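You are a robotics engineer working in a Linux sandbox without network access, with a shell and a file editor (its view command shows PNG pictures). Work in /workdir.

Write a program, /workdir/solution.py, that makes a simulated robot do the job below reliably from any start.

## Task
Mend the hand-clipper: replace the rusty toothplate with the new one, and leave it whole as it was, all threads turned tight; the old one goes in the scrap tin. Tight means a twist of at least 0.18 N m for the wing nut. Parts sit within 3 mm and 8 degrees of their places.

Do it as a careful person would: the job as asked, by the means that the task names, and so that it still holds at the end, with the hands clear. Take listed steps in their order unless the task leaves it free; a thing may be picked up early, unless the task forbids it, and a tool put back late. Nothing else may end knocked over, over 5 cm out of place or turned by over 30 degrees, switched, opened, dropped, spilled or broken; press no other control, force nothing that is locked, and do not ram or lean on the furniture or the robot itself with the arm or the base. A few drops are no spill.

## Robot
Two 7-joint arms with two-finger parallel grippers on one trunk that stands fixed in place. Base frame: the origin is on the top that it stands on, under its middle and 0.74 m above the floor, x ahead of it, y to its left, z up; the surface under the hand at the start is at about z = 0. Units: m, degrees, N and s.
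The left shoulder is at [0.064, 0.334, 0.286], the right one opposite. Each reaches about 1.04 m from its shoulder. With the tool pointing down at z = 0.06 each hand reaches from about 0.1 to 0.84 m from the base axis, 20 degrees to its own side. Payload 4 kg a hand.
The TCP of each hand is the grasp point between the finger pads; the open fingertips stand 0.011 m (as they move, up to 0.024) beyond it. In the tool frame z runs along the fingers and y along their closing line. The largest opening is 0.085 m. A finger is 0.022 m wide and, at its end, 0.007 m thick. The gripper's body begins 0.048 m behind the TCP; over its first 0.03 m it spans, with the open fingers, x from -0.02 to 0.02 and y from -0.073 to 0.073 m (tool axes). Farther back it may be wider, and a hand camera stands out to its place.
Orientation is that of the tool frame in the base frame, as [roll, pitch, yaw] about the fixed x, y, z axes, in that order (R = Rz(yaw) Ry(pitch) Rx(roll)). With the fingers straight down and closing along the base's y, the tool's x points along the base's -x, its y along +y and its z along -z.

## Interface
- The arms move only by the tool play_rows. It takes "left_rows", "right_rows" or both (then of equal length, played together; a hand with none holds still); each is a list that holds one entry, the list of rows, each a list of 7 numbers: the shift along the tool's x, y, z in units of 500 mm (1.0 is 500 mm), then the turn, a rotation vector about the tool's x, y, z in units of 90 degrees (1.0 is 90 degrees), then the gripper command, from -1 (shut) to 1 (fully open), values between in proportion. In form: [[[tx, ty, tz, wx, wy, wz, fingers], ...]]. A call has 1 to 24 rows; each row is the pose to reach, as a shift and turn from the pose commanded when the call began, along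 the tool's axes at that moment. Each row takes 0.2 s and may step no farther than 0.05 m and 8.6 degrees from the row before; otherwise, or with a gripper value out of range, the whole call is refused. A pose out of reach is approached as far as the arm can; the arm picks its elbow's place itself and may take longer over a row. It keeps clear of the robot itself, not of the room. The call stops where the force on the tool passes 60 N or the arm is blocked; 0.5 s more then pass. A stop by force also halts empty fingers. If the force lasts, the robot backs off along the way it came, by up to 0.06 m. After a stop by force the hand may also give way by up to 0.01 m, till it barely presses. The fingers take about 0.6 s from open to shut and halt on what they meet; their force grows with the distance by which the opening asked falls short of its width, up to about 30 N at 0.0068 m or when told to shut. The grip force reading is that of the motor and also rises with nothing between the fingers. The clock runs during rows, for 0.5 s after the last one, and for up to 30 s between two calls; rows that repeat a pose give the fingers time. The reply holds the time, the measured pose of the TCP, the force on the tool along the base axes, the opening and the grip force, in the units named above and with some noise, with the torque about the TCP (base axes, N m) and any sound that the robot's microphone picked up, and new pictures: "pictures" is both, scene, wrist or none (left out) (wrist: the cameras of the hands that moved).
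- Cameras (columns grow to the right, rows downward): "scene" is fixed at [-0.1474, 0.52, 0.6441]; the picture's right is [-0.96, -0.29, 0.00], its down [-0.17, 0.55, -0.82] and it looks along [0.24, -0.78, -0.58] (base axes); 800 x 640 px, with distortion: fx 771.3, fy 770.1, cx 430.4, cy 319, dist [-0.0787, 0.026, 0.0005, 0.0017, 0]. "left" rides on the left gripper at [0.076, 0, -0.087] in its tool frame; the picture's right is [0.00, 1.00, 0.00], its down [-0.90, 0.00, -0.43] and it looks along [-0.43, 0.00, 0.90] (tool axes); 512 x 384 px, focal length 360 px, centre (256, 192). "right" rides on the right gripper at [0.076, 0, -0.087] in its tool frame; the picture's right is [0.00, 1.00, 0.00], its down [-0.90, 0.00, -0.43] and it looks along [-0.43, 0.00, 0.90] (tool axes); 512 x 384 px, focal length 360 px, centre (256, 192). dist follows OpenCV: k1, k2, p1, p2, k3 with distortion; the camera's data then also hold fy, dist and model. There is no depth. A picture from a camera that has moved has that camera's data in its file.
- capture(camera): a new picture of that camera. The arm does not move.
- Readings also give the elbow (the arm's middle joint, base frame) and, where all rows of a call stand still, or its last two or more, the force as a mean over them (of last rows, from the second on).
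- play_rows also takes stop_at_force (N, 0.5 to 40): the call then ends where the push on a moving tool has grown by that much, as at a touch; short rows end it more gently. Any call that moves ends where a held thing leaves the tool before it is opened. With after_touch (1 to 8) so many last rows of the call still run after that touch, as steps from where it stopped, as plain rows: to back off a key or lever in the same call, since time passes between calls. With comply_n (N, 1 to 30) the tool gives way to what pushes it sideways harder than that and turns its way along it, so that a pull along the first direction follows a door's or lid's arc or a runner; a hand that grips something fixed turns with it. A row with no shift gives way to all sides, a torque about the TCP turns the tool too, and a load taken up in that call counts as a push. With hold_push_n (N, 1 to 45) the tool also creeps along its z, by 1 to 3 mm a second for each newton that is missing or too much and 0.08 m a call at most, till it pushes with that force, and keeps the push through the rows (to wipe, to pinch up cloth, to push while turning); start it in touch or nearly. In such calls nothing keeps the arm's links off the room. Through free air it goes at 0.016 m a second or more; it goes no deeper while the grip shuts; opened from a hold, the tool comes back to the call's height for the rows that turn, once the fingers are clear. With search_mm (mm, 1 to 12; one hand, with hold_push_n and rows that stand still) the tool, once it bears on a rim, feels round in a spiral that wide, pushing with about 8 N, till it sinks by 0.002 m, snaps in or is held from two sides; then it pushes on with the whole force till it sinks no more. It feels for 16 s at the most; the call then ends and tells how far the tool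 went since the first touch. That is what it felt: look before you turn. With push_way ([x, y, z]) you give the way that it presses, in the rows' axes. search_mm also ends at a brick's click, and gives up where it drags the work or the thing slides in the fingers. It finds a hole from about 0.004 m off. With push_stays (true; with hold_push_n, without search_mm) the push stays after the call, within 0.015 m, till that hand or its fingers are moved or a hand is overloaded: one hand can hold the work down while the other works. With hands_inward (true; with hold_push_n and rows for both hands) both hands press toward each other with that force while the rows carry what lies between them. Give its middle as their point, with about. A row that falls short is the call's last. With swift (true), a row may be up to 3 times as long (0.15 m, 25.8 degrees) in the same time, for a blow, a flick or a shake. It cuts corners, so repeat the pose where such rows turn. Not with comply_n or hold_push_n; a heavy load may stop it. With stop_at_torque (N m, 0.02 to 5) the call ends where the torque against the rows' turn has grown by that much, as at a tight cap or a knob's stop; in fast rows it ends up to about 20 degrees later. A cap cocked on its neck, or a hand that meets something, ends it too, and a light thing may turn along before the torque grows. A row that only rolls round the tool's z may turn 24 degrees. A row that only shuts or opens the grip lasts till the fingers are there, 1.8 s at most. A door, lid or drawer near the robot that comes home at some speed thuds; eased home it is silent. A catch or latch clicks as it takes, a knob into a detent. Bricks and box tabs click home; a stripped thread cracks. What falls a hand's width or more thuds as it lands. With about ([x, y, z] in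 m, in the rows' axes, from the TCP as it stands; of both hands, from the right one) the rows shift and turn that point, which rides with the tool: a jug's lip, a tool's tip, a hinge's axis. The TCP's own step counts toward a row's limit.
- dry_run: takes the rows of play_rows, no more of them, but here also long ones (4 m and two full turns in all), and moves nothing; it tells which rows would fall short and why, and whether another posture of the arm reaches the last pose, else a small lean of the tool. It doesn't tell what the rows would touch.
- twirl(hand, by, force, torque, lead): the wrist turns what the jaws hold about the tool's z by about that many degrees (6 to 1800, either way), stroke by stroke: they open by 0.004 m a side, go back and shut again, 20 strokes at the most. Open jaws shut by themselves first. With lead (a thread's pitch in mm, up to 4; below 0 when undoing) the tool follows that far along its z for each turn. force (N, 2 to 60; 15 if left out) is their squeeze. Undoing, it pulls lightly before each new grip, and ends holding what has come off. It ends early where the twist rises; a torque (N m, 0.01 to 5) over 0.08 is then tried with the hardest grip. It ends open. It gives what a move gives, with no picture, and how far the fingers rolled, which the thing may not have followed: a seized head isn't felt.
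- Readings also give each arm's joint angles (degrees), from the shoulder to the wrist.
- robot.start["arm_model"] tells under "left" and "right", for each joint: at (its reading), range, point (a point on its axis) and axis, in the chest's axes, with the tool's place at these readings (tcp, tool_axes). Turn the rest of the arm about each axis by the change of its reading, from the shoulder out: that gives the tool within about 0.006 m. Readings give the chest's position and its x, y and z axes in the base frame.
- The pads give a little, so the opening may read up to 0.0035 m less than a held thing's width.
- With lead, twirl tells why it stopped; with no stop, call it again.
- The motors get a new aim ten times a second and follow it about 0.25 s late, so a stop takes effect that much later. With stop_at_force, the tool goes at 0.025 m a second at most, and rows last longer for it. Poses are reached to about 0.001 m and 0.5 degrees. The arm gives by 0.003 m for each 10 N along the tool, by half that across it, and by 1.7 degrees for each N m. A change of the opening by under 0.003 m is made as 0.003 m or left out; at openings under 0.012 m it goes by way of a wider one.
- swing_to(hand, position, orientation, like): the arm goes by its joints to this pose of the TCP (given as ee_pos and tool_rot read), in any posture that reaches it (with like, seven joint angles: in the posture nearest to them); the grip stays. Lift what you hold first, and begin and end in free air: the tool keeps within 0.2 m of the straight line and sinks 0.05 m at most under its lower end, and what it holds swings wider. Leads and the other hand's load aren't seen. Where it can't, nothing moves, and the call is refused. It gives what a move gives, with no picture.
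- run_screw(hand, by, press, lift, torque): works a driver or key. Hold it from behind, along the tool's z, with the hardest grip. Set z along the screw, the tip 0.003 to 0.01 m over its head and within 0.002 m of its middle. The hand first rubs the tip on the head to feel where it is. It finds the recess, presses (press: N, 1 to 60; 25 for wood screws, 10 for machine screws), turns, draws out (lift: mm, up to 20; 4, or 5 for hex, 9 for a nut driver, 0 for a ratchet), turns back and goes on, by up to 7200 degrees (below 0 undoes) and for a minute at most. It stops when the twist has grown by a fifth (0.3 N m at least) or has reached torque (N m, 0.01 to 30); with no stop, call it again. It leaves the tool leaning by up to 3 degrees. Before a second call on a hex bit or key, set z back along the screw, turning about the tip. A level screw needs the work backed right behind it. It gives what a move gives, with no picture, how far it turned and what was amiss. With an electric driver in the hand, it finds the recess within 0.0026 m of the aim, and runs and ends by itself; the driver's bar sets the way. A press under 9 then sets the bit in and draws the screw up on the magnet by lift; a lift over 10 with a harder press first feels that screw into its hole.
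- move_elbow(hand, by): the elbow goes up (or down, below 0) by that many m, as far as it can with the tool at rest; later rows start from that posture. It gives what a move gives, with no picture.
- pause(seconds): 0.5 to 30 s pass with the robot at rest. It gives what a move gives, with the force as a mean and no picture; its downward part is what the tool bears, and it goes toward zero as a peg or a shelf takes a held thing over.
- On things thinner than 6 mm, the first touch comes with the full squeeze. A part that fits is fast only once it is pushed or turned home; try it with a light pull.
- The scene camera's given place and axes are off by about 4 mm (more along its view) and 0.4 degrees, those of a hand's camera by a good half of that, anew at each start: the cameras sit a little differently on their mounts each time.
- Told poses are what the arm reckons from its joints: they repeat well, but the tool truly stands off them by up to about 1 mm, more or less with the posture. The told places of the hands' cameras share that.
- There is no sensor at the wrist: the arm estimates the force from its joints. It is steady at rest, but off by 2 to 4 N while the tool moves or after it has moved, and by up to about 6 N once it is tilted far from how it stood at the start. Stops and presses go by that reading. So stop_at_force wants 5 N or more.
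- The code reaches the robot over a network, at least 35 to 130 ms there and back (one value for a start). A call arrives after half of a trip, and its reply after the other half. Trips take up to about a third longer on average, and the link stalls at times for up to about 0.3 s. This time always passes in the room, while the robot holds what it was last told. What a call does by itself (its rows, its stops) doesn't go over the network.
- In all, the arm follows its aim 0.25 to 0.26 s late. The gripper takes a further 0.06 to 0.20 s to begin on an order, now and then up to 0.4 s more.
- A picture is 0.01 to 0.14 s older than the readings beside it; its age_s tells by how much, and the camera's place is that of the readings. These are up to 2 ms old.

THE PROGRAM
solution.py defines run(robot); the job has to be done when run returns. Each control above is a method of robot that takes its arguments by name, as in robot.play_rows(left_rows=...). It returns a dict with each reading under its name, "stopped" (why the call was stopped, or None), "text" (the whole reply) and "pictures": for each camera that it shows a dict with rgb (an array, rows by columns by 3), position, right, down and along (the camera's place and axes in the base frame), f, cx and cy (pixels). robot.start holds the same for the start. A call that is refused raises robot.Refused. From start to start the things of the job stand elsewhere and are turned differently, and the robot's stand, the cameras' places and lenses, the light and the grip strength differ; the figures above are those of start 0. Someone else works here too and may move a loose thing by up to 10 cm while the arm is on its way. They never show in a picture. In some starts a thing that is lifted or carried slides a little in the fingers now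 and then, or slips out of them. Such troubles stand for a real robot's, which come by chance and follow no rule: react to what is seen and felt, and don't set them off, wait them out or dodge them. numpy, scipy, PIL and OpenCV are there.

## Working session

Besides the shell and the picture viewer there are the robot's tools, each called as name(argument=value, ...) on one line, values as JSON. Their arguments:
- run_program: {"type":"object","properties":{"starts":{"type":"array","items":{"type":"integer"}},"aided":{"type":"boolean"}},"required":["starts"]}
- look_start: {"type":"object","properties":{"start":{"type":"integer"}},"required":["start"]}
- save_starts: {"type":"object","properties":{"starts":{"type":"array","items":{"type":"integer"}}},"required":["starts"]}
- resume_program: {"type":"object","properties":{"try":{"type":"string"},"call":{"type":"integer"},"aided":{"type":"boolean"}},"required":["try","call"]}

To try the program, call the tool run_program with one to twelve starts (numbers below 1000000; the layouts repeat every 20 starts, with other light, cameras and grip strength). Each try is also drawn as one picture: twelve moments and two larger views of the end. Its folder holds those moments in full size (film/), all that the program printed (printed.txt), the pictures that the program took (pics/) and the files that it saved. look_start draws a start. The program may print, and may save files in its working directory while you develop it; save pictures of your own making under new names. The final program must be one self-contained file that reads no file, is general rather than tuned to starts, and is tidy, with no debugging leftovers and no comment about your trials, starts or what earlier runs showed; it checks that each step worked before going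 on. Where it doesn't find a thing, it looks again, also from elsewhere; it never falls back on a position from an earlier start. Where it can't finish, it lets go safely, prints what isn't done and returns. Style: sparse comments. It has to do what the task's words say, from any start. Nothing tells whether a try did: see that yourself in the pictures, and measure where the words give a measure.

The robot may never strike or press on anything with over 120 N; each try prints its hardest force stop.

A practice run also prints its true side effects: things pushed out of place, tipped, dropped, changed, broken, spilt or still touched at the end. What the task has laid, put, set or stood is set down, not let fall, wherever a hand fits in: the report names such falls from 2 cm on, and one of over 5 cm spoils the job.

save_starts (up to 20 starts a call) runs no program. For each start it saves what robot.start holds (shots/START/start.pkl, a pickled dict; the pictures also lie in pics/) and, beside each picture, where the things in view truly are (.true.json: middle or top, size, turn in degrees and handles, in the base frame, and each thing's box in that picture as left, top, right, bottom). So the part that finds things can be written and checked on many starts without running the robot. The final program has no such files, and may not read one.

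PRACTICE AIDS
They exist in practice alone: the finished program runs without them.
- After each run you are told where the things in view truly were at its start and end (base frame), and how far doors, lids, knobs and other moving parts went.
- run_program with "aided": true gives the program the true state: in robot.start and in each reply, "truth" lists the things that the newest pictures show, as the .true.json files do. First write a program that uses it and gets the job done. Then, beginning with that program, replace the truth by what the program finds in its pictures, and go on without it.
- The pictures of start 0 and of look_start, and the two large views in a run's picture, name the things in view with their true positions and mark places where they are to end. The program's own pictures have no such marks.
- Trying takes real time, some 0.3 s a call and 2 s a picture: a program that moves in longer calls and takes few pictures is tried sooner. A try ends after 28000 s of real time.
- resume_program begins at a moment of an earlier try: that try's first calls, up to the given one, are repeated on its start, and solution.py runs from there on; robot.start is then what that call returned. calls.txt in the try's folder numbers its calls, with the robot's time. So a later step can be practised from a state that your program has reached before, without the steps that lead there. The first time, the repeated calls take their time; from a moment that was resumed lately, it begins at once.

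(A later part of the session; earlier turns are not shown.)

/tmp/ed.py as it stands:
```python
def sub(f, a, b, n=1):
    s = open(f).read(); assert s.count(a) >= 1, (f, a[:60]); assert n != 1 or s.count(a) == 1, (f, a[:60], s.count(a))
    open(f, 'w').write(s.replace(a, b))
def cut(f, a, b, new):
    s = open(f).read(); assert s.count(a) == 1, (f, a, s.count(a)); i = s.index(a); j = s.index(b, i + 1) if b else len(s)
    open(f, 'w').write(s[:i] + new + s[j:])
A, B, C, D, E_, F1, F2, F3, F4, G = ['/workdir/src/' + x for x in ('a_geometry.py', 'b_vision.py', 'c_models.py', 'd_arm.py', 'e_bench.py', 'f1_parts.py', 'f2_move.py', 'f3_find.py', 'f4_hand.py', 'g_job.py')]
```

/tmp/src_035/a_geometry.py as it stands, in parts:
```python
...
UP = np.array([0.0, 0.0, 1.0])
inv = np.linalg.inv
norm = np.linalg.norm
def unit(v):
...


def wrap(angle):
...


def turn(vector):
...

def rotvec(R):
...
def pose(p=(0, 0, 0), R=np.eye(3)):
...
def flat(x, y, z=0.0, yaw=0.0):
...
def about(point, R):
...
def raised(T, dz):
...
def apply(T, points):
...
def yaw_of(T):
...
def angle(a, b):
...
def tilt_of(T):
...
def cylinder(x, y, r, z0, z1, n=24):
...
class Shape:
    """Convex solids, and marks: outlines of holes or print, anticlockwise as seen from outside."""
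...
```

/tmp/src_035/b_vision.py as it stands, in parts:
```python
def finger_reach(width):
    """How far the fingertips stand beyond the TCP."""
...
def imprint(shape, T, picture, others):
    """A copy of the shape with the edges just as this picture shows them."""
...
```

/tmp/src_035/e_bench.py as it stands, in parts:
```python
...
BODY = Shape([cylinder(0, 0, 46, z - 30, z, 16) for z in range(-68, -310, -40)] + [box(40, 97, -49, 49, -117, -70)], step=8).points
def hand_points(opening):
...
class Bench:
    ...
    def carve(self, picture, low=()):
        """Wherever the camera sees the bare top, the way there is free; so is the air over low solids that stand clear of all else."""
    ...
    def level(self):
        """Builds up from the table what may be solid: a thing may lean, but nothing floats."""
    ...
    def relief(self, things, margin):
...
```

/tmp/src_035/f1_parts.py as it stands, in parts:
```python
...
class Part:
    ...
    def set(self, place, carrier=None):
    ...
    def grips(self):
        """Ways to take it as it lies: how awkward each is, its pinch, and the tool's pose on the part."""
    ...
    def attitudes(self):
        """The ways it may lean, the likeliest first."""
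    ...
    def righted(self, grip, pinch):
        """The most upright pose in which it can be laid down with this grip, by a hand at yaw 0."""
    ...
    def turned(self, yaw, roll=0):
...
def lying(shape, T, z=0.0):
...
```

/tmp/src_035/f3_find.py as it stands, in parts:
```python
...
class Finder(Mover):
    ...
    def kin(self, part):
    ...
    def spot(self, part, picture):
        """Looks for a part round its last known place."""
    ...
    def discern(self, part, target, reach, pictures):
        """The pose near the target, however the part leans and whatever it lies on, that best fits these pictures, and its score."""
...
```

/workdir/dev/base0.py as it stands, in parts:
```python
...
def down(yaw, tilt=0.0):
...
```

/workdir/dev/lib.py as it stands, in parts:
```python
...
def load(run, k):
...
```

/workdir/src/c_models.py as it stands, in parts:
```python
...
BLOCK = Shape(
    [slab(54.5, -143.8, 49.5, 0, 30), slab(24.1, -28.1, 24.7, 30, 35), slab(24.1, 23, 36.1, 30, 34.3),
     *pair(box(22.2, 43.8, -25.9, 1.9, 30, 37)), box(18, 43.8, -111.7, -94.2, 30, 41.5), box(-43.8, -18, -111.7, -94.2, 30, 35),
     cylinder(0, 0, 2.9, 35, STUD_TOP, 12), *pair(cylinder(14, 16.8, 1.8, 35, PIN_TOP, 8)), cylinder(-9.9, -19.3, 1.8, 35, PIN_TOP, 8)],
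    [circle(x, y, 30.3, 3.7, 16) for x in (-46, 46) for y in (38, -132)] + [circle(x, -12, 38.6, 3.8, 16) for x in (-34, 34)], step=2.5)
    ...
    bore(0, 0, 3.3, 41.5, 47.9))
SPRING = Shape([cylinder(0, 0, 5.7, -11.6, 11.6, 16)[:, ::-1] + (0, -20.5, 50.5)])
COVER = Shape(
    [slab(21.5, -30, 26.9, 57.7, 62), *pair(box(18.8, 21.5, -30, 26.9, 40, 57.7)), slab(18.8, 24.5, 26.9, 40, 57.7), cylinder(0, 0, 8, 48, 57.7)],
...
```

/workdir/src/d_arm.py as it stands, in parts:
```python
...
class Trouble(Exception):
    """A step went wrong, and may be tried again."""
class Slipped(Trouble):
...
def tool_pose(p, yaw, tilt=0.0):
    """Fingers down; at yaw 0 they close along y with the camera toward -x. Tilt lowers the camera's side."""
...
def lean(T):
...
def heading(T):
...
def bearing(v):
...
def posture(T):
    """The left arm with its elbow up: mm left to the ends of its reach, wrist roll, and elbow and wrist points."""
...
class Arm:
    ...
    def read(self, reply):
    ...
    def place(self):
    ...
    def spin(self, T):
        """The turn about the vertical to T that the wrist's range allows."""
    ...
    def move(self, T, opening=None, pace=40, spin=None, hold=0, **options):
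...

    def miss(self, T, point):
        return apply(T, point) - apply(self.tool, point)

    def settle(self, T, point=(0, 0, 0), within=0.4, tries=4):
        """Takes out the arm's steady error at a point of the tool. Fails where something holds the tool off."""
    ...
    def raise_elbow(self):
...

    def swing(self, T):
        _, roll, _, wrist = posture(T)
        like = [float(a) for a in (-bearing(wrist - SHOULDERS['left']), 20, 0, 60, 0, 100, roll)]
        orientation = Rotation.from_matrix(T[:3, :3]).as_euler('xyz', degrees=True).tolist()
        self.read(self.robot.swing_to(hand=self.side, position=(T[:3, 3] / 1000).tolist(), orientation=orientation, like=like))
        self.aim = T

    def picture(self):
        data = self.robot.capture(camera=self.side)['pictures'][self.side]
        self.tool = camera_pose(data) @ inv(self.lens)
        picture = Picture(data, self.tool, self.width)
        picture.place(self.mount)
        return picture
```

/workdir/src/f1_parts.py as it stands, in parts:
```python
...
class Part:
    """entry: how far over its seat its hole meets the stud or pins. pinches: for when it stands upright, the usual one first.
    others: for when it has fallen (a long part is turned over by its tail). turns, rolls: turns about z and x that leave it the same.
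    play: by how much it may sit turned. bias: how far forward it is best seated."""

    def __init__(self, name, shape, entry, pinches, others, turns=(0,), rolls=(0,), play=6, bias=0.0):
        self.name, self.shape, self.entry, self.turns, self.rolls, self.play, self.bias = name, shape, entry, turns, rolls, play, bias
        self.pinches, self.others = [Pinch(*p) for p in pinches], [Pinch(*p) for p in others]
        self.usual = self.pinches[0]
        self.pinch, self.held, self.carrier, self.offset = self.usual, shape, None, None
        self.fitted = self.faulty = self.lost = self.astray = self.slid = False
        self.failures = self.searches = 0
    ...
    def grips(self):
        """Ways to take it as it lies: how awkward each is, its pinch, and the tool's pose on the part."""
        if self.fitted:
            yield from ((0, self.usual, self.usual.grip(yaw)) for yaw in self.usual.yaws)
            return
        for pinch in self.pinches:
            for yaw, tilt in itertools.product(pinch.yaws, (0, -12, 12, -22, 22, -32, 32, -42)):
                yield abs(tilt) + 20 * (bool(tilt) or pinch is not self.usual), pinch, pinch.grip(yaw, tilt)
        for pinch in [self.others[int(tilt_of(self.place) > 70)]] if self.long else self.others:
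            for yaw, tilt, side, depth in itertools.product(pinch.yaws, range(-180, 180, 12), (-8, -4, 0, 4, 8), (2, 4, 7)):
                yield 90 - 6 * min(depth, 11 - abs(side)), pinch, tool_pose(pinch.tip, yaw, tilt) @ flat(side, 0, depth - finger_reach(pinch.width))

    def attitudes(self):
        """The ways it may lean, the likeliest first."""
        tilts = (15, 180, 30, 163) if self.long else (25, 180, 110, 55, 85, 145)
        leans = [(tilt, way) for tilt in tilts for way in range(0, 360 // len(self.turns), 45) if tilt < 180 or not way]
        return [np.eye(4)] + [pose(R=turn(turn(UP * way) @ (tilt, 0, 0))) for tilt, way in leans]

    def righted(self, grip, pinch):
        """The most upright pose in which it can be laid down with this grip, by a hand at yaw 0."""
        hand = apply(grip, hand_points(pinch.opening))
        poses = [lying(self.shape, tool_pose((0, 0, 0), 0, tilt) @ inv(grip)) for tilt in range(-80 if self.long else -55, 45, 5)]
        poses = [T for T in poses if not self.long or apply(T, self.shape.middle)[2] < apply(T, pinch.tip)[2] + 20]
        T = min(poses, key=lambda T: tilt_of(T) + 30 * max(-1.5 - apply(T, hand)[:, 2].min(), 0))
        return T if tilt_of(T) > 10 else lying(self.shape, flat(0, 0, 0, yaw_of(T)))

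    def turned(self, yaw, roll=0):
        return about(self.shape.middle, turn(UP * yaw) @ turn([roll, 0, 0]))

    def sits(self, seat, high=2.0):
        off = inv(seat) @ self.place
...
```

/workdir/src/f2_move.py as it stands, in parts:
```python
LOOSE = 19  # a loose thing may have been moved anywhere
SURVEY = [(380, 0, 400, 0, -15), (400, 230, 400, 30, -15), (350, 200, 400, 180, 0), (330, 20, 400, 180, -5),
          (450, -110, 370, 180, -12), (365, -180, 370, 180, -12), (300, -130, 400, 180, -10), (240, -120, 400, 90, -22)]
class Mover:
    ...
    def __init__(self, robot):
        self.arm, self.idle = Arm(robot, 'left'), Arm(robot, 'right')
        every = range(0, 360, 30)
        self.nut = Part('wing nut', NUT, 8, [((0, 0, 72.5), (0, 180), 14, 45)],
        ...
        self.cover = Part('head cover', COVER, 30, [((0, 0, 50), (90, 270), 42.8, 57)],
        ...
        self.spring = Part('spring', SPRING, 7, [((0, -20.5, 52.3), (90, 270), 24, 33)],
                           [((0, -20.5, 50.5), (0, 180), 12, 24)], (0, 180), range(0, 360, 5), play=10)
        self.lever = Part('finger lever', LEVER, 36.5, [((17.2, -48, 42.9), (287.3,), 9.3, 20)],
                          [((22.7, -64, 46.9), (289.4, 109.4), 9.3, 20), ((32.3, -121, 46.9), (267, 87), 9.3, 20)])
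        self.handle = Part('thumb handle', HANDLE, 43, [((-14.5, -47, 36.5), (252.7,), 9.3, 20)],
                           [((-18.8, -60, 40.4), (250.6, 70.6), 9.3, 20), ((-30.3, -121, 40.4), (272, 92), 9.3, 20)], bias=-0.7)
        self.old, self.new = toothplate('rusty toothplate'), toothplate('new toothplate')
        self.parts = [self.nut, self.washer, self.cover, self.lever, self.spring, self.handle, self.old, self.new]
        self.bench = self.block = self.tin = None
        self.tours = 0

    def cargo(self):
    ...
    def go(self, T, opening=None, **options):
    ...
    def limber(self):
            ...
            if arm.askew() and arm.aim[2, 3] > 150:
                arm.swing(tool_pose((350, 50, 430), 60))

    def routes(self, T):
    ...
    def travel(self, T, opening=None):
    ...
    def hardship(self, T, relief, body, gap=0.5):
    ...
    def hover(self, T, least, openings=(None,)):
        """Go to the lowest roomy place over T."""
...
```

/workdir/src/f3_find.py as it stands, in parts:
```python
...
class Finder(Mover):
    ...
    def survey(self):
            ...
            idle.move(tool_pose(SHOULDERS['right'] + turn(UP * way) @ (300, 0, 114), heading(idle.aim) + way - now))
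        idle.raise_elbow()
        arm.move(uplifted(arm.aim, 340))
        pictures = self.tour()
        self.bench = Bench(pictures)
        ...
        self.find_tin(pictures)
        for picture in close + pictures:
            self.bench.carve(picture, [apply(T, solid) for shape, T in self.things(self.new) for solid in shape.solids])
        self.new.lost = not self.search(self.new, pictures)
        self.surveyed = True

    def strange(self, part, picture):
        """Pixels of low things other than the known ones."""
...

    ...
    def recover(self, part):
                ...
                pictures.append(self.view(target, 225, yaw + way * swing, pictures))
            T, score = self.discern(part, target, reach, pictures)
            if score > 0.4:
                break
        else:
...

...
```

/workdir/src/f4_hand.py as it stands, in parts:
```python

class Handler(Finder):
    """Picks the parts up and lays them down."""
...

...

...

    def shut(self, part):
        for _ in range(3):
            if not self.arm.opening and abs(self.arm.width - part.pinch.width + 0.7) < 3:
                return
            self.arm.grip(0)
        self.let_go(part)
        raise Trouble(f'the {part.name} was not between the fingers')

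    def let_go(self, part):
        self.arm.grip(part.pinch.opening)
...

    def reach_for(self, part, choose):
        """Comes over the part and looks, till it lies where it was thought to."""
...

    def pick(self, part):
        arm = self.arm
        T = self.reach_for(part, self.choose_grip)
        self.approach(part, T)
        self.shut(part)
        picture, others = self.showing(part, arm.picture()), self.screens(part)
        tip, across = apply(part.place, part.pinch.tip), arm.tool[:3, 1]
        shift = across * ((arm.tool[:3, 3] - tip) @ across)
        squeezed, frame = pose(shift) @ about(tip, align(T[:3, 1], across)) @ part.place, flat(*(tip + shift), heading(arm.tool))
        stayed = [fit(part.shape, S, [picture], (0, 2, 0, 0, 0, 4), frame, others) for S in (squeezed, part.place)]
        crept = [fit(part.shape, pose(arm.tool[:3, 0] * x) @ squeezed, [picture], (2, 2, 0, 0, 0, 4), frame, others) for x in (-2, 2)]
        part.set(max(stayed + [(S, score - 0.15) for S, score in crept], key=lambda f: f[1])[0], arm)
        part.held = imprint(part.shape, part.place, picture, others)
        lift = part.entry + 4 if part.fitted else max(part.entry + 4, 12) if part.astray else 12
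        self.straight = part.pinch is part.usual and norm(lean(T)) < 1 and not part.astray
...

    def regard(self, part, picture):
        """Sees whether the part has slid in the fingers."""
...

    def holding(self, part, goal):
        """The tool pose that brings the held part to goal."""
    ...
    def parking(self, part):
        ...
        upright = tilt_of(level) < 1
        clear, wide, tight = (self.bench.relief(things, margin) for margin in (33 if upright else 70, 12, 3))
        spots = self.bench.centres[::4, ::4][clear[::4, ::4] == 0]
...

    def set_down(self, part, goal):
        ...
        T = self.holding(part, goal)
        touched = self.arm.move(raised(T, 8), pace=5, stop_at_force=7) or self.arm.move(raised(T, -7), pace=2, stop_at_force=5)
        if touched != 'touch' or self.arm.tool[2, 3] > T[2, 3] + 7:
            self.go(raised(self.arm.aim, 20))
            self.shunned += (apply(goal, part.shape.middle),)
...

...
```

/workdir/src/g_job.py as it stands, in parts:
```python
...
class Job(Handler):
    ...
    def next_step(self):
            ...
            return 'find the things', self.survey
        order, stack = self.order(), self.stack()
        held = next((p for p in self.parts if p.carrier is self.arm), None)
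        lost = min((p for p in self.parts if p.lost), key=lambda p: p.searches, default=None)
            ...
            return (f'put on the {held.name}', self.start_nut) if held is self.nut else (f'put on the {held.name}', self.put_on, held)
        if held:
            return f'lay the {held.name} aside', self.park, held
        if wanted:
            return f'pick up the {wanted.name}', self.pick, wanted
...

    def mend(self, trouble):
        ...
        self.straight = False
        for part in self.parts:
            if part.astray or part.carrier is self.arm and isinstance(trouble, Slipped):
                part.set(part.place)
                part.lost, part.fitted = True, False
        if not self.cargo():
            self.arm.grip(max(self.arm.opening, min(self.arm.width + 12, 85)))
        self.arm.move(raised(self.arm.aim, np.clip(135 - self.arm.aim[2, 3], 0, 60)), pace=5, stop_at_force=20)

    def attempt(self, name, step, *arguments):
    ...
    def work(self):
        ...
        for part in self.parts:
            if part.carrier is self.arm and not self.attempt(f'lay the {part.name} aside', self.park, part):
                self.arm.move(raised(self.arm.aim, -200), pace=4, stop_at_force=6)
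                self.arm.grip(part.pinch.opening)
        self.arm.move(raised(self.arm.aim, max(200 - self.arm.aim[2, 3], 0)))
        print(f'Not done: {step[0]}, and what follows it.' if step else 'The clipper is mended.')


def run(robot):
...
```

View /tmp/m1.png

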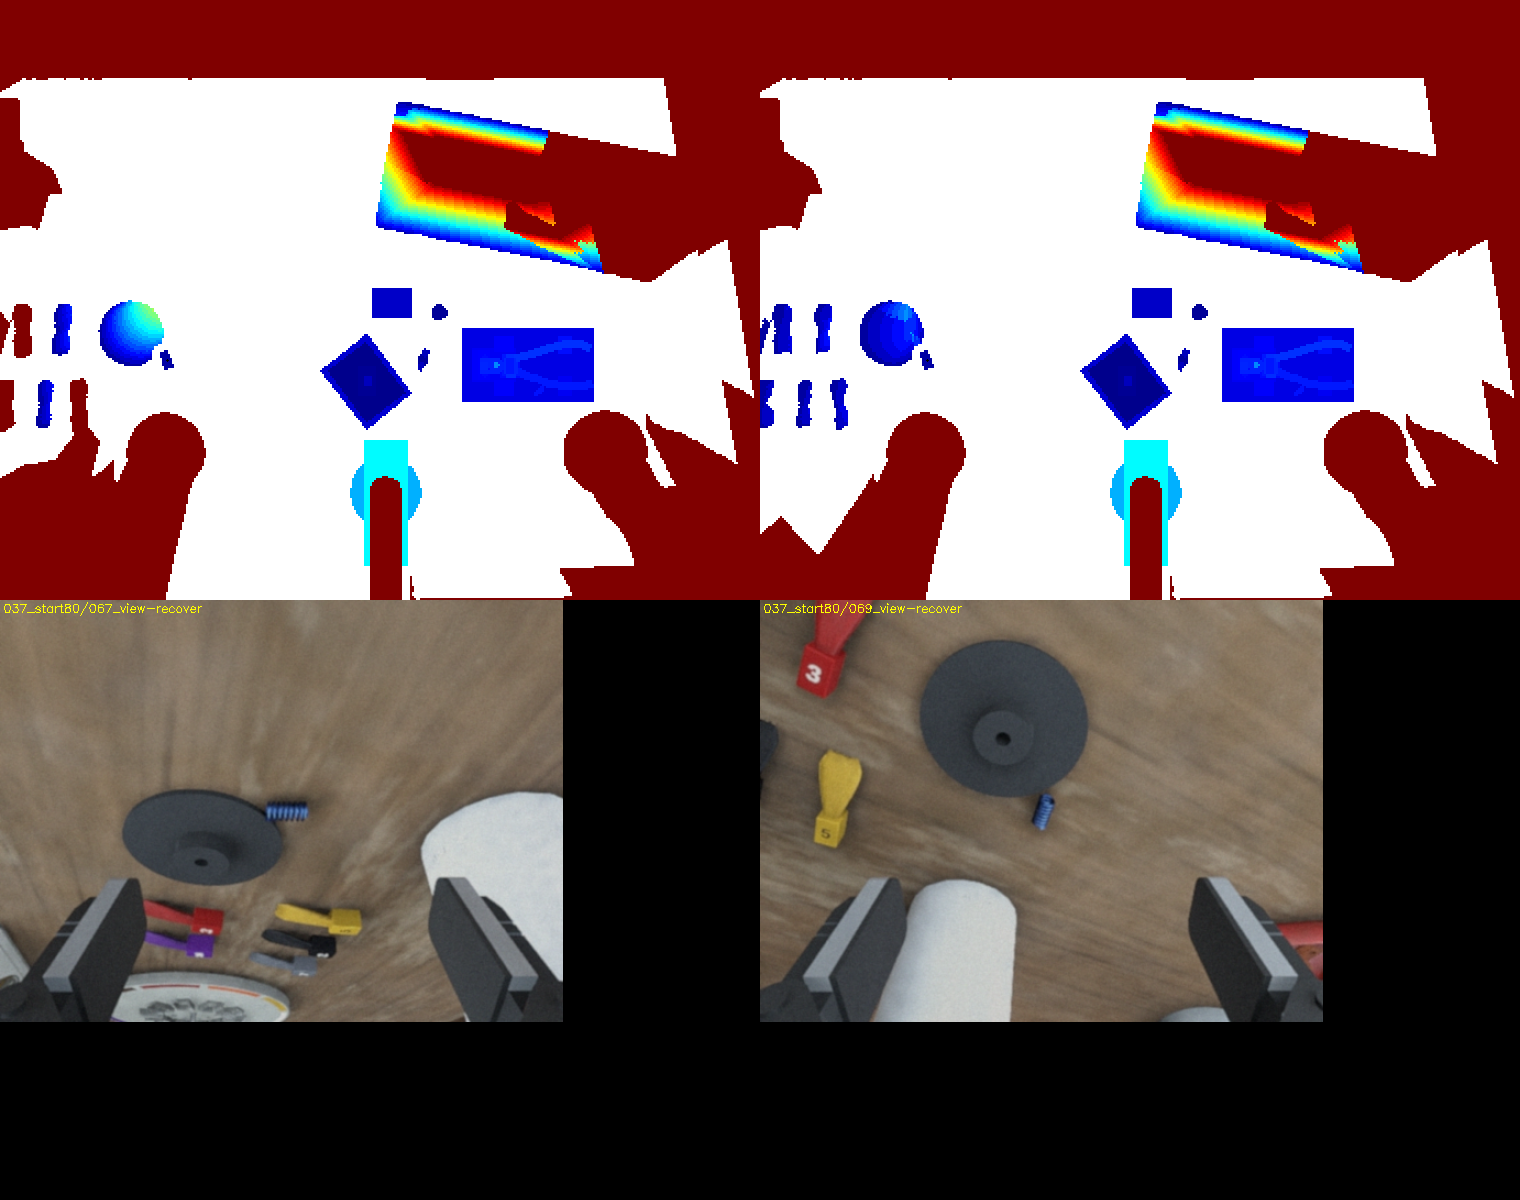

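```bash
cd /workdir; cp -r src /tmp/src_037; cat > /tmp/t.py <<'E'
exec(open('/tmp/ed.py').read())
sub(C, "SPRING = Shape([cylinder(0, 0, 5.7, -11.6, 11.6, 16)[:, ::-1] + (0, -20.5, 50.5)])\n",
 "SPRING = Shape([cylinder(0, 0, 5.3, -11.3, 11.3, 16)[:, ::-1] + (0, -20.5, 50.5)])\nSPRING.sharp[:] = False  # it is seen by its outline alone\n")
cut(D, "    def swing(self, T):", "    def picture(", '''    def swing(self, T, like):
        orientation = Rotation.from_matrix(T[:3, :3]).as_euler('xyz', degrees=True).tolist()
        self.read(self.robot.swing_to(hand=self.side, position=(T[:3, 3] / 1000).tolist(), orientation=orientation, like=[float(a) for a in like]))
        self.aim = T

''')
sub(F2, "                arm.swing(tool_pose((350, 50, 430), 60))\n", "                arm.swing(*HOME)\n")
sub(F2, "SURVEY = [", "HOME = tool_pose((350, 50, 430), 60), (44, 20, 0, 60, 0, 100, posture(tool_pose((350, 50, 430), 60))[1])\nSURVEY = [")
sub(F2, "[((0, -20.5, 50.5), (0, 180), 12, 24)], (0, 180)", "[((0, -20.5, 50.5), (0, 180), 12, 24), ((0, -20.5, 50.5), (90, 270), 24, 33)], (0, 180)")
sub(F2, "[((22.7, -64, 46.9), (289.4, 109.4), 9.3, 20), ((32.3, -121, 46.9), (267, 87), 9.3, 20)])",
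        "[((x, y, 46.9), (yaw,), 9.3, 18) for x, y, yaw in ((17.2, -48, 287.3), (30.6, -92, 281), (32.5, -116, 267))])")
sub(F2, "[((-18.8, -60, 40.4), (250.6, 70.6), 9.3, 20), ((-30.3, -121, 40.4), (272, 92), 9.3, 20)], bias=-0.7)",
        "[((x, y, 40.4), (yaw,), 9.3, 18) for x, y, yaw in ((-14.5, -47, 252.7), (-28.3, -92, 259), (-30.5, -116, 272))],\n                           bias=-0.7)")
sub(F2, "        self.bench = self.block = self.tin = None\n", "        self.bench = self.block = self.tin = self.rest = None\n")
sub(F1, "    others: for when it has fallen (a long part is turned over by its tail). turns, rolls: turns about z and x that leave it the same.\n",
        "    others: for when it has fallen (on a long part, from its middle to its tail). turns, rolls: turns about z and x that leave it the same.\n")
cut(F1, "        for pinch in [self.others[int(", "    def attitudes(", '''        for k, pinch in enumerate(self.others):
            if self.long:
                tip, way = apply(self.place, pinch.tip), bearing(self.place[:3, :3] @ turn(UP * pinch.yaws[0])[:, 0])
                for yaw, tilt in itertools.product((way, way + 180), range(-36, 37, 12)):
                    yield 70 + 30 * k + abs(tilt), pinch, inv(self.place) @ tool_pose(tip, yaw, tilt) @ flat(0, 0, 3 - finger_reach(pinch.width))
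                continue
            for yaw, tilt, side, depth in itertools.product(pinch.yaws, range(-180, 180, 12), (-8, -4, 0, 4, 8), (2, 4, 7)):
                yield 90 - 6 * min(depth, 11 - abs(side)), pinch, tool_pose(pinch.tip, yaw, tilt) @ flat(side, 0, depth - finger_reach(pinch.width))

''')
cut(F1, "    def righted(", "    def turned(", '''    def righted(self, grip, pinch):
        """The most upright pose in which it can be laid down with this grip, by a hand at yaw 0. A long part is laid level."""
        hand = apply(grip, hand_points(pinch.opening))
        poses = [lying(self.shape, tool_pose((0, 0, 0), 0, tilt) @ inv(grip)) for tilt in range(-55, 45, 5)]
        T = min(poses, key=lambda T: (abs(90 - angle(T[:3, 1], UP)) if self.long else tilt_of(T)) + 30 * max(-1.5 - apply(T, hand)[:, 2].min(), 0))
        return T if tilt_of(T) > 10 else lying(self.shape, flat(0, 0, 0, yaw_of(T)))

    def overturned(self):
        """Whether it is a long part, held by its middle, that would not come to lie upright."""
        return self.long and self.pinch is self.others[0] and tilt_of(self.righted(inv(self.offset), self.pinch)) > 50

''')
sub(F3, "        idle.raise_elbow()\n", "        idle.raise_elbow()\n        self.rest = idle.aim, idle.joints\n")
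sub(F3, '''        for picture in close + pictures:
            self.bench.carve(picture, [apply(T, solid) for shape, T in self.things(self.new) for solid in shape.solids])
''', '''        self.chart(close + pictures, self.new)
''')
sub(F3, "    def strange(self", '''    def chart(self, pictures, sought):
        for picture in pictures:
            self.bench.carve(picture, [apply(T, solid) for shape, T in self.things(sought, *self.cargo()) for solid in shape.solids])

    def strange(self''')
sub(F3, '''            T, score = self.discern(part, target, reach, pictures)
            if score > 0.4:
''', '''            self.chart(pictures, part)
            T, score = self.discern(part, target, reach, pictures)
            if score > (0.33 if part is self.spring else 0.4):
''')
cut(F4, "class Handler(", "    def shut(", '''HANDOVER = pose((330, -50, 420), np.array([[-1.0, 0, 0], [0, 0, 1], [0, 1, 0]]))
READY = HANDOVER @ flat(0, 0, -60, 90), (0, 20, 0, 120, 0, 90, 0)


class Handler(Finder):
    """Picks the parts up and lays them down."""
    straight, shunned = False, ()

    def effort(self, T, pinch, tight, wide):
        return self.hardship(T, tight, hand_points(pinch.opening)) + self.hardship(T, wide, BODY, 8)

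    def best_grip(self, part, *ignored):
        """Its cost, the share of that which is due to things in the way or to the arm's limits, the pinch and the tool's pose."""
        loose = self.kin(part) + [p for p in self.parts if p.fitted and part.fitted]
        things = [t for t in self.things(*loose, *ignored) if not (part.fitted and t[0] is BLOCK)]
        tight, wide = self.bench.relief(things, 3), self.bench.relief(things, 12)
        best = 900, 900, None, None
        for cost, pinch, grip in part.grips():
            if cost < best[0] and (slant := norm(lean(T := part.place @ grip))) < 58:
                effort = self.effort(T, pinch, tight, wide)
                cost += effort + abs(self.arm.spin(T)) / 40 + max(slant - 42, 0) + 2 * max(abs(90 - angle(T[:3, 1], UP)) - 15, 0)
                if cost < best[0] and part.astray:
                    cost += tilt_of(part.righted(grip, pinch))
                best = min(best, (cost, effort, pinch, T), key=lambda o: o[0])
        return best

    def choose_grip(self, part):
        _, _, pinch, T = self.best_grip(part)
        if pinch is None:
            raise Trouble(f'the {part.name} lies where the fingers do not get at it')
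        part.pinch = pinch
        return T

    def neighbours(self, point, reach):
        """The parts that lie loose near this point."""
        loose = [p for p in self.parts if not (p.fitted or p.lost or p.carrier)]
        return [p for p in loose if norm((apply(p.place, p.shape.corners) - point)[:, :2], axis=1).min() < reach]

    def hindrance(self, part):
        """A loose part that has to go before this one can be taken."""
        effort = self.best_grip(part)[1]
        if effort > 60:
            gains = {p: effort - self.best_grip(part, *self.kin(p))[1] for p in self.neighbours(part.middle, part.shape.radius + 40) if p is not part}
            return max((p for p in gains if gains[p] > 40), key=gains.get, default=None)
        return None

    def approach(self, part, T):
        opening, up = part.pinch.opening, unit(UP - T[:3, 1] * T[2, 1])
        if abs(wrap(heading(T) - heading(self.arm.aim))) > 10 or norm(lean(T) - lean(self.arm.aim)) > 10:
            self.hover(T, 45, (opening,))
        for height, within in ((22, 0.6), (0, 0.4)):
            if self.arm.move(pose(up * height) @ T, opening, pace=5, stop_at_force=8):
                for other in self.neighbours(T[:3, 3], 35):
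                    other.lost = True
                self.go(raised(self.arm.aim, 30))
                raise Trouble(f'the fingers met something beside the {part.name}')
            self.arm.settle(pose(up * height) @ T, within=within)

''')
sub(F4, '''        self.arm.grip(part.pinch.opening)
        part.set(part.place)
        self.go(raised(self.arm.aim, 30))
''', '''        self.arm.grip(part.pinch.opening)
        if part.carrier is self.arm:
            part.set(part.place)
        self.go(raised(self.arm.aim, 30))
''')
sub(F4, '''    def pick(self, part):
        arm = self.arm
        T = self.reach_for(part, self.choose_grip)
        self.approach(part, T)
''', '''    def pick(self, part):
        part = self.hindrance(part) or part
        self.take(part, self.reach_for(part, self.choose_grip))
        lift = part.entry + 4 if part.fitted else max(part.entry + 4, 12) if part.astray else 12
        self.straight = part.pinch is part.usual and norm(lean(self.arm.aim)) < 1 and not part.astray
        part.fitted = part.faulty = part.astray = False
        if self.arm.move(raised(self.arm.aim, lift), pace=5, stop_at_force=15):
            raise Trouble(f'the {part.name} is stuck')

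    def take(self, part, T):
        """Shuts the fingers on the part, and sees how it then sits in them."""
        arm = self.arm
        self.approach(part, T)
''')
cut(F4, "        part.held = imprint(part.shape, part.place, picture, others)\n", "    def regard(", '''        part.held, part.slid = imprint(part.shape, part.place, picture, others), False

    def turn_over(self, part):
        """The right hand takes a long part by its tail, and rolls it upright."""
        arm, idle = self.arm, self.idle
        tail = pose(part.others[-1].tip, HANDOVER) @ flat(0, 0, -finger_reach(part.pinch.width))

        def tool(first, last):
            return self.holding(part, HANDOVER @ flat(0, 0, 0, first - last) @ inv(tail))
        first, last = min(itertools.product(range(0, 181, 10), (0, 180)), key=lambda rolls: norm(lean(tool(*rolls))))
        self.travel(tool(first, last))
        self.regard(part, arm.picture())
        T = part.place @ tail @ flat(0, 0, 0, last)
        idle.swing(*READY)
        if idle.move(T @ flat(0, 0, -60), 45) or idle.move(T, pace=5, stop_at_force=8) or not idle.shuts_on(part.pinch.width + 1):
            raise Trouble(f'the right hand does not get hold of the {part.name}')
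        arm.grip(45)
        part.set(part.place, idle)
        self.go(raised(arm.aim, 60))
        idle.move(HANDOVER @ flat(0, 0, 0, last), spin=first - last)

    def take_back(self, part):
        if not self.idle.shuts_on(part.pinch.width + 1):
            raise Slipped(f'the {part.name} is no longer held')
        part.pinch, self.straight = part.usual, False
        grip = part.usual.grip(part.usual.yaws[0])
        self.hover(part.place @ grip, 45, (60,))
        self.spot(part, self.arm.picture())
        self.take(part, part.place @ grip)
        self.retire()

    def retire(self):
        """Sends the right hand back out of the way."""
        if self.rest and self.idle.aim is not self.rest[0]:
            self.idle.grip(45)
            self.idle.move(self.idle.aim @ flat(0, 0, -60), pace=10)
            self.idle.swing(*self.rest)

''')
cut(F4, "    def shut(self, part):", "    def let_go(", '''    def shut(self, part):
        if not self.arm.shuts_on(part.pinch.width):
            self.let_go(part)
            raise Trouble(f'the {part.name} was not between the fingers')

''')
sub(D, "    def miss(self, T, point):", '''    def shuts_on(self, width):
        for _ in range(3):
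            if not self.opening and abs(self.width - width + 0.7) < 3:
                return True
            self.grip(0)
        return False

    def miss(self, T, point):''')
sub(F4, "(33 if upright else 70, 12, 3)", "(33 if upright or part.long else 70, 12, 3)")
sub(F4, '''        touched = self.arm.move(raised(T, 8), pace=5, stop_at_force=7) or self.arm.move(raised(T, -7), pace=2, stop_at_force=5)
        if touched != 'touch' or self.arm.tool[2, 3] > T[2, 3] + 7:
''', '''        doubt = 7 if part.pinch is part.usual else 14
        touched = self.arm.move(raised(T, doubt + 1), pace=5, stop_at_force=7) or self.arm.move(raised(T, -doubt), pace=2, stop_at_force=5)
        if touched != 'touch' or self.arm.tool[2, 3] > T[2, 3] + doubt:
''')
sub(G, '''        order, stack = self.order(), self.stack()
''', '''        for part in self.parts:
            if part.carrier is self.idle:
                return f'take back the {part.name}', self.take_back, part
        order, stack = self.order(), self.stack()
''')
sub(G, '''        if held:
            return f'lay the {held.name} aside', self.park, held
''', '''        if held:
            return (f'turn over the {held.name}', self.turn_over, held) if held.overturned() else (f'lay the {held.name} aside', self.park, held)
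''')
sub(G, "if part.astray or part.carrier is self.arm and isinstance(trouble, Slipped):", "if part.astray or part.carrier in (self.arm, self.idle) and isinstance(trouble, Slipped):")
sub(G, '''        if not self.cargo():
            self.arm.grip(max(''', '''        if not any(part.carrier is self.idle for part in self.parts):
            self.retire()
        if not self.cargo():
            self.arm.grip(max(''')
sub(G, '''            if part.carrier is self.arm and not self.attempt(f'lay the {part.name} aside', self.park, part):
                self.arm.move(raised(self.arm.aim, -200), pace=4, stop_at_force=6)
                self.arm.grip(part.pinch.opening)
''', '''            if part.carrier is self.arm:
                self.attempt(f'lay the {part.name} aside', self.park, part)
            if (hand := part.carrier) in (self.arm, self.idle):
                hand.move(raised(hand.aim, -hand.aim[2, 3]), pace=4, stop_at_force=6)
                hand.grip(part.pinch.opening)
''')
E
python /tmp/t.py; sed -n 1,58p src/a_geometry.py | grep -A4 "def pose\|def flat"; cat > /tmp/t.py <<'E'
exec(open('/workdir/dev/lib.py').read())
job=load('037_start90',11); t=time.time()
print(job.best_grip(job.lever)[:2], job.hindrance(job.lever).name, time.time()-t); print(job.best_grip(job.lever,job.cover)[:2], job.best_grip(job.cover)[:2], job.best_grip(job.spring)[:2])
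T=HANDOVER@flat(0,0,0,90); print(heading(HANDOVER),heading(T),lean(T), HOME)
s=pickle.load(open('/workdir/shots/0/start.pkl','rb')); print(s['arm_model']['right'])
E
python /tmp/t.py
```

```text
def pose(p=(0, 0, 0), R=np.eye(3)):
    T = np.eye(4)
    T[:3, :3], T[:3, 3] = R[:3, :3], p
    return T

--
def flat(x, y, z=0.0, yaw=0.0):
    return pose((x, y, z), turn(UP * yaw))


def about(point, R):Traceback (most recent call last):
  File "/tmp/t.py", line 3, in <module>
    print(job.best_grip(job.lever)[:2], job.hindrance(job.lever).name, time.time()-t); print(job.best_grip(job.lever,job.cover)[:2], job.best_grip(job.cover)[:2], job.best_grip(job.spring)[:2])
                                        ^^^^^^^^^^^^^^^^^^^^^^^^^^^^^
AttributeError: 'NoneType' object has no attribute 'name'
```

```bash
cd /workdir; cat > /tmp/t.py <<'E'
exec(open('/workdir/dev/lib.py').read())
job=load('037_start90',11); t=time.time()
b=job.best_grip(job.lever); print(b[:2], job.lever.others.index(b[2]), b[3][:3,3], lean(b[3]), time.time()-t); print(job.best_grip(job.lever,job.cover)[:2], job.best_grip(job.cover)[:2], job.best_grip(job.spring)[:2], job.hindrance(job.spring))
T=HANDOVER@flat(0,0,0,90); print(heading(HANDOVER),heading(T),lean(T), HOME[1])
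s=pickle.load(open(glob.glob('/workdir/shots/*/start.pkl')[0],'rb')); m=s['arm_model']['right']; print(m)
E
python /tmp/t.py
```

```text
(np.float64(247.97625526469903), np.float64(0.0)) 0 [ 226.75 -137.07   27.34] [ 0. -0.  0.] 0.07801508903503418
(np.float64(247.97625526469903), np.float64(0.0)) (np.float64(14.430279366659716), np.float64(13.687034945592558)) (np.float64(79.02995430459164), np.float64(0.0)) None
0.0 -89.99999999999999 [90.  0.  0.] (44, 20, 0, 60, 0, 100, np.float64(76.00508600525421))
{'at': [5.21, 16.44, 40.74, 84.53, -10.7, 82.91, -144.32], 'range': [[-175.0, 175.0], [-126.0, 126.0], [-175.0, 175.0], [2.0, 145.0], [-175.0, 175.0], [-117.0, 117.0], [-175.0, 175.0]], 'point': [[0.06, -0.33, -0.1283], [0.0605, -0.3354, 0.0], [0.1203, -0.3363, 0.2018], [0.1832, -0.3257, 0.4024], [0.3548, -0.4412, 0.3758], [0.4403, -0.5023, 0.3629], [0.4406, -0.5024, 0.1955]], 'axis': [[0.0, 0.0, 1.0], [-0.0909, 0.9959, 0.0], [-0.2818, -0.0257, -0.9591], [0.5545, 0.8114, -0.1846], [-0.8063, 0.5788, 0.1219], [0.5831, 0.8124, -0.0004], [-0.001, 0.0013, 1.0]], 'slides': [False, False, False, False, False, False, False], 'tcp': [0.4407, -0.5026, 0.0534], 'tool_axes': [[-1.0, -0.0003, -0.001], [-0.0003, 1.0, -0.0013], [0.001, -0.0013, -1.0]]}
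```

```bash
cd /workdir; cat > /tmp/ik.py <<'E'
exec(open('/workdir/dev/lib.py').read())
from scipy.optimize import least_squares
s=pickle.load(open(glob.glob('/workdir/shots/*/start.pkl')[0],'rb')); m=s['arm_model']['right']
def fk(q):
    T=np.eye(4); pts=[]
    for a,at,p,ax in zip(q,m['at'],m['point'],m['axis']):
        p=np.array(p)*1000+(0,0,286); pts.append(apply(T,p)); T=T@about(p,turn(np.array(ax)*(a-at)))
    return T@pose(np.array(m['tcp'])*1000+(0,0,286),np.array(m['tool_axes']).T), pts
R=np.array(m['range'])
def ik(G,q0,w=0.0):
    def f(q):
        T,p=fk(q); return np.r_[(T-G)[:3,3],3*rotvec(inv(G)@T),0.02*(q-q0),w*(p[3][2]-720)]
    q=least_squares(f,q0,bounds=R.T).x; return q, norm(f(q)[:6]), fk(q)[1][3]
if __name__=='__main__':
  rng=np.random.default_rng(0); seen=set()
  for _ in range(40):
    q,e,el=ik(READY[0],rng.uniform(*R.T*0.8 if 0 else (R[:,0]+5,R[:,1]-5)),0.02)
    k=tuple((q/25).round())
    if e<1 and k not in seen: seen.add(k); print(q.round(),el.round())
E
python /tmp/ik.py
```

```text
[106. -38. 104. 134. -65.  63. 138.] [ 142. -569.  623.]
[ 113.  -81.   66.  133. -175.  -23. -120.] [ 228. -710.  355.]
[-168.  -21. -136.  131.  -70.  117.  155.] [ 210. -282.  676.]
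[112. -28. 120. 134. -68.  76. 143.] [ 145. -500.  661.]
[ 11. 105. 150. 133.  79. 117. -28.] [ 463. -272.  177.]
[ -64.   81. -112.  131. -175.  -22. -118.] [ 227. -710.  359.]
[109. -32. 113. 134. 113. -71. -39.] [ 143. -529.  648.]
[-29.  17. -12. 132. -74.  96. 149.] [ 167. -395.  688.]
[135. -18. 153. 133. 111. -93. -32.] [ 164. -409.  686.]
[-54.  23. -45. 131. 108. -83. -35.] [ 151. -465.  674.]
[ 161.  -17. -175.  132.  -70.  103.  151.] [ 181. -353.  689.]
[107. -34. 109. 134. -66.  67. 140.] [ 142. -547.  637.]
[  19.   21.   48.  133.  106. -116.  -25.] [ 209. -286.  677.]
[  11.  105.  150.  133. -101. -117.  152.] [ 463. -272.  177.]
[-64.  31. -62. 131. -69.  72. 141.] [ 143. -523.  651.]
[-66.  32. -65. 131. -68.  69. 141.] [ 142. -535.  644.]
[106. -38. 104. 134. -65.  62. 138.] [ 142. -570.  622.]
[132. -19. 149. 133. -69.  92. 148.] [ 161. -417.  685.]
```

```bash
cd /workdir; cat > /tmp/t.py <<'E'
exec(open('/tmp/ik.py').read().split("if __name__")[0])
H=pose((360,-50,410),HANDOVER)
for roll in (-90,0,-180):
  for back in (-85,-25):
    print(roll,back,*[np.round(x) for x in ik(H@flat(0,0,back,roll),np.array([-50,25,-45,125,-70,75,-35+(roll+90)*0.]),0.02)])
print(pickle.load(open('/workdir/runs/037_start90/state11.sv','rb'))['call'])
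E
python /tmp/t.py
```

```text
-90 -85 [-43.  25. -28. 126. -70.  90. -34.] 0.0 [ 182. -453.  669.]
-90 -25 [-35.  24. -32. 129. -79.  82. -32.] 0.0 [ 193. -432.  672.]
0 -85 [ -40.   24.  -24.  126.  -70.   91. -123.] 0.0 [ 185. -443.  672.]
0 -25 [ -34.   23.  -30.  129.  -79.   83. -122.] 0.0 [ 193. -426.  673.]
-180 -85 [-46.  26. -33. 126. -69.  88.  55.] 0.0 [ 179. -463.  667.]
-180 -25 [-37.  24. -34. 128. -78.  81.  58.] 0.0 [ 192. -438.  671.]
201
```

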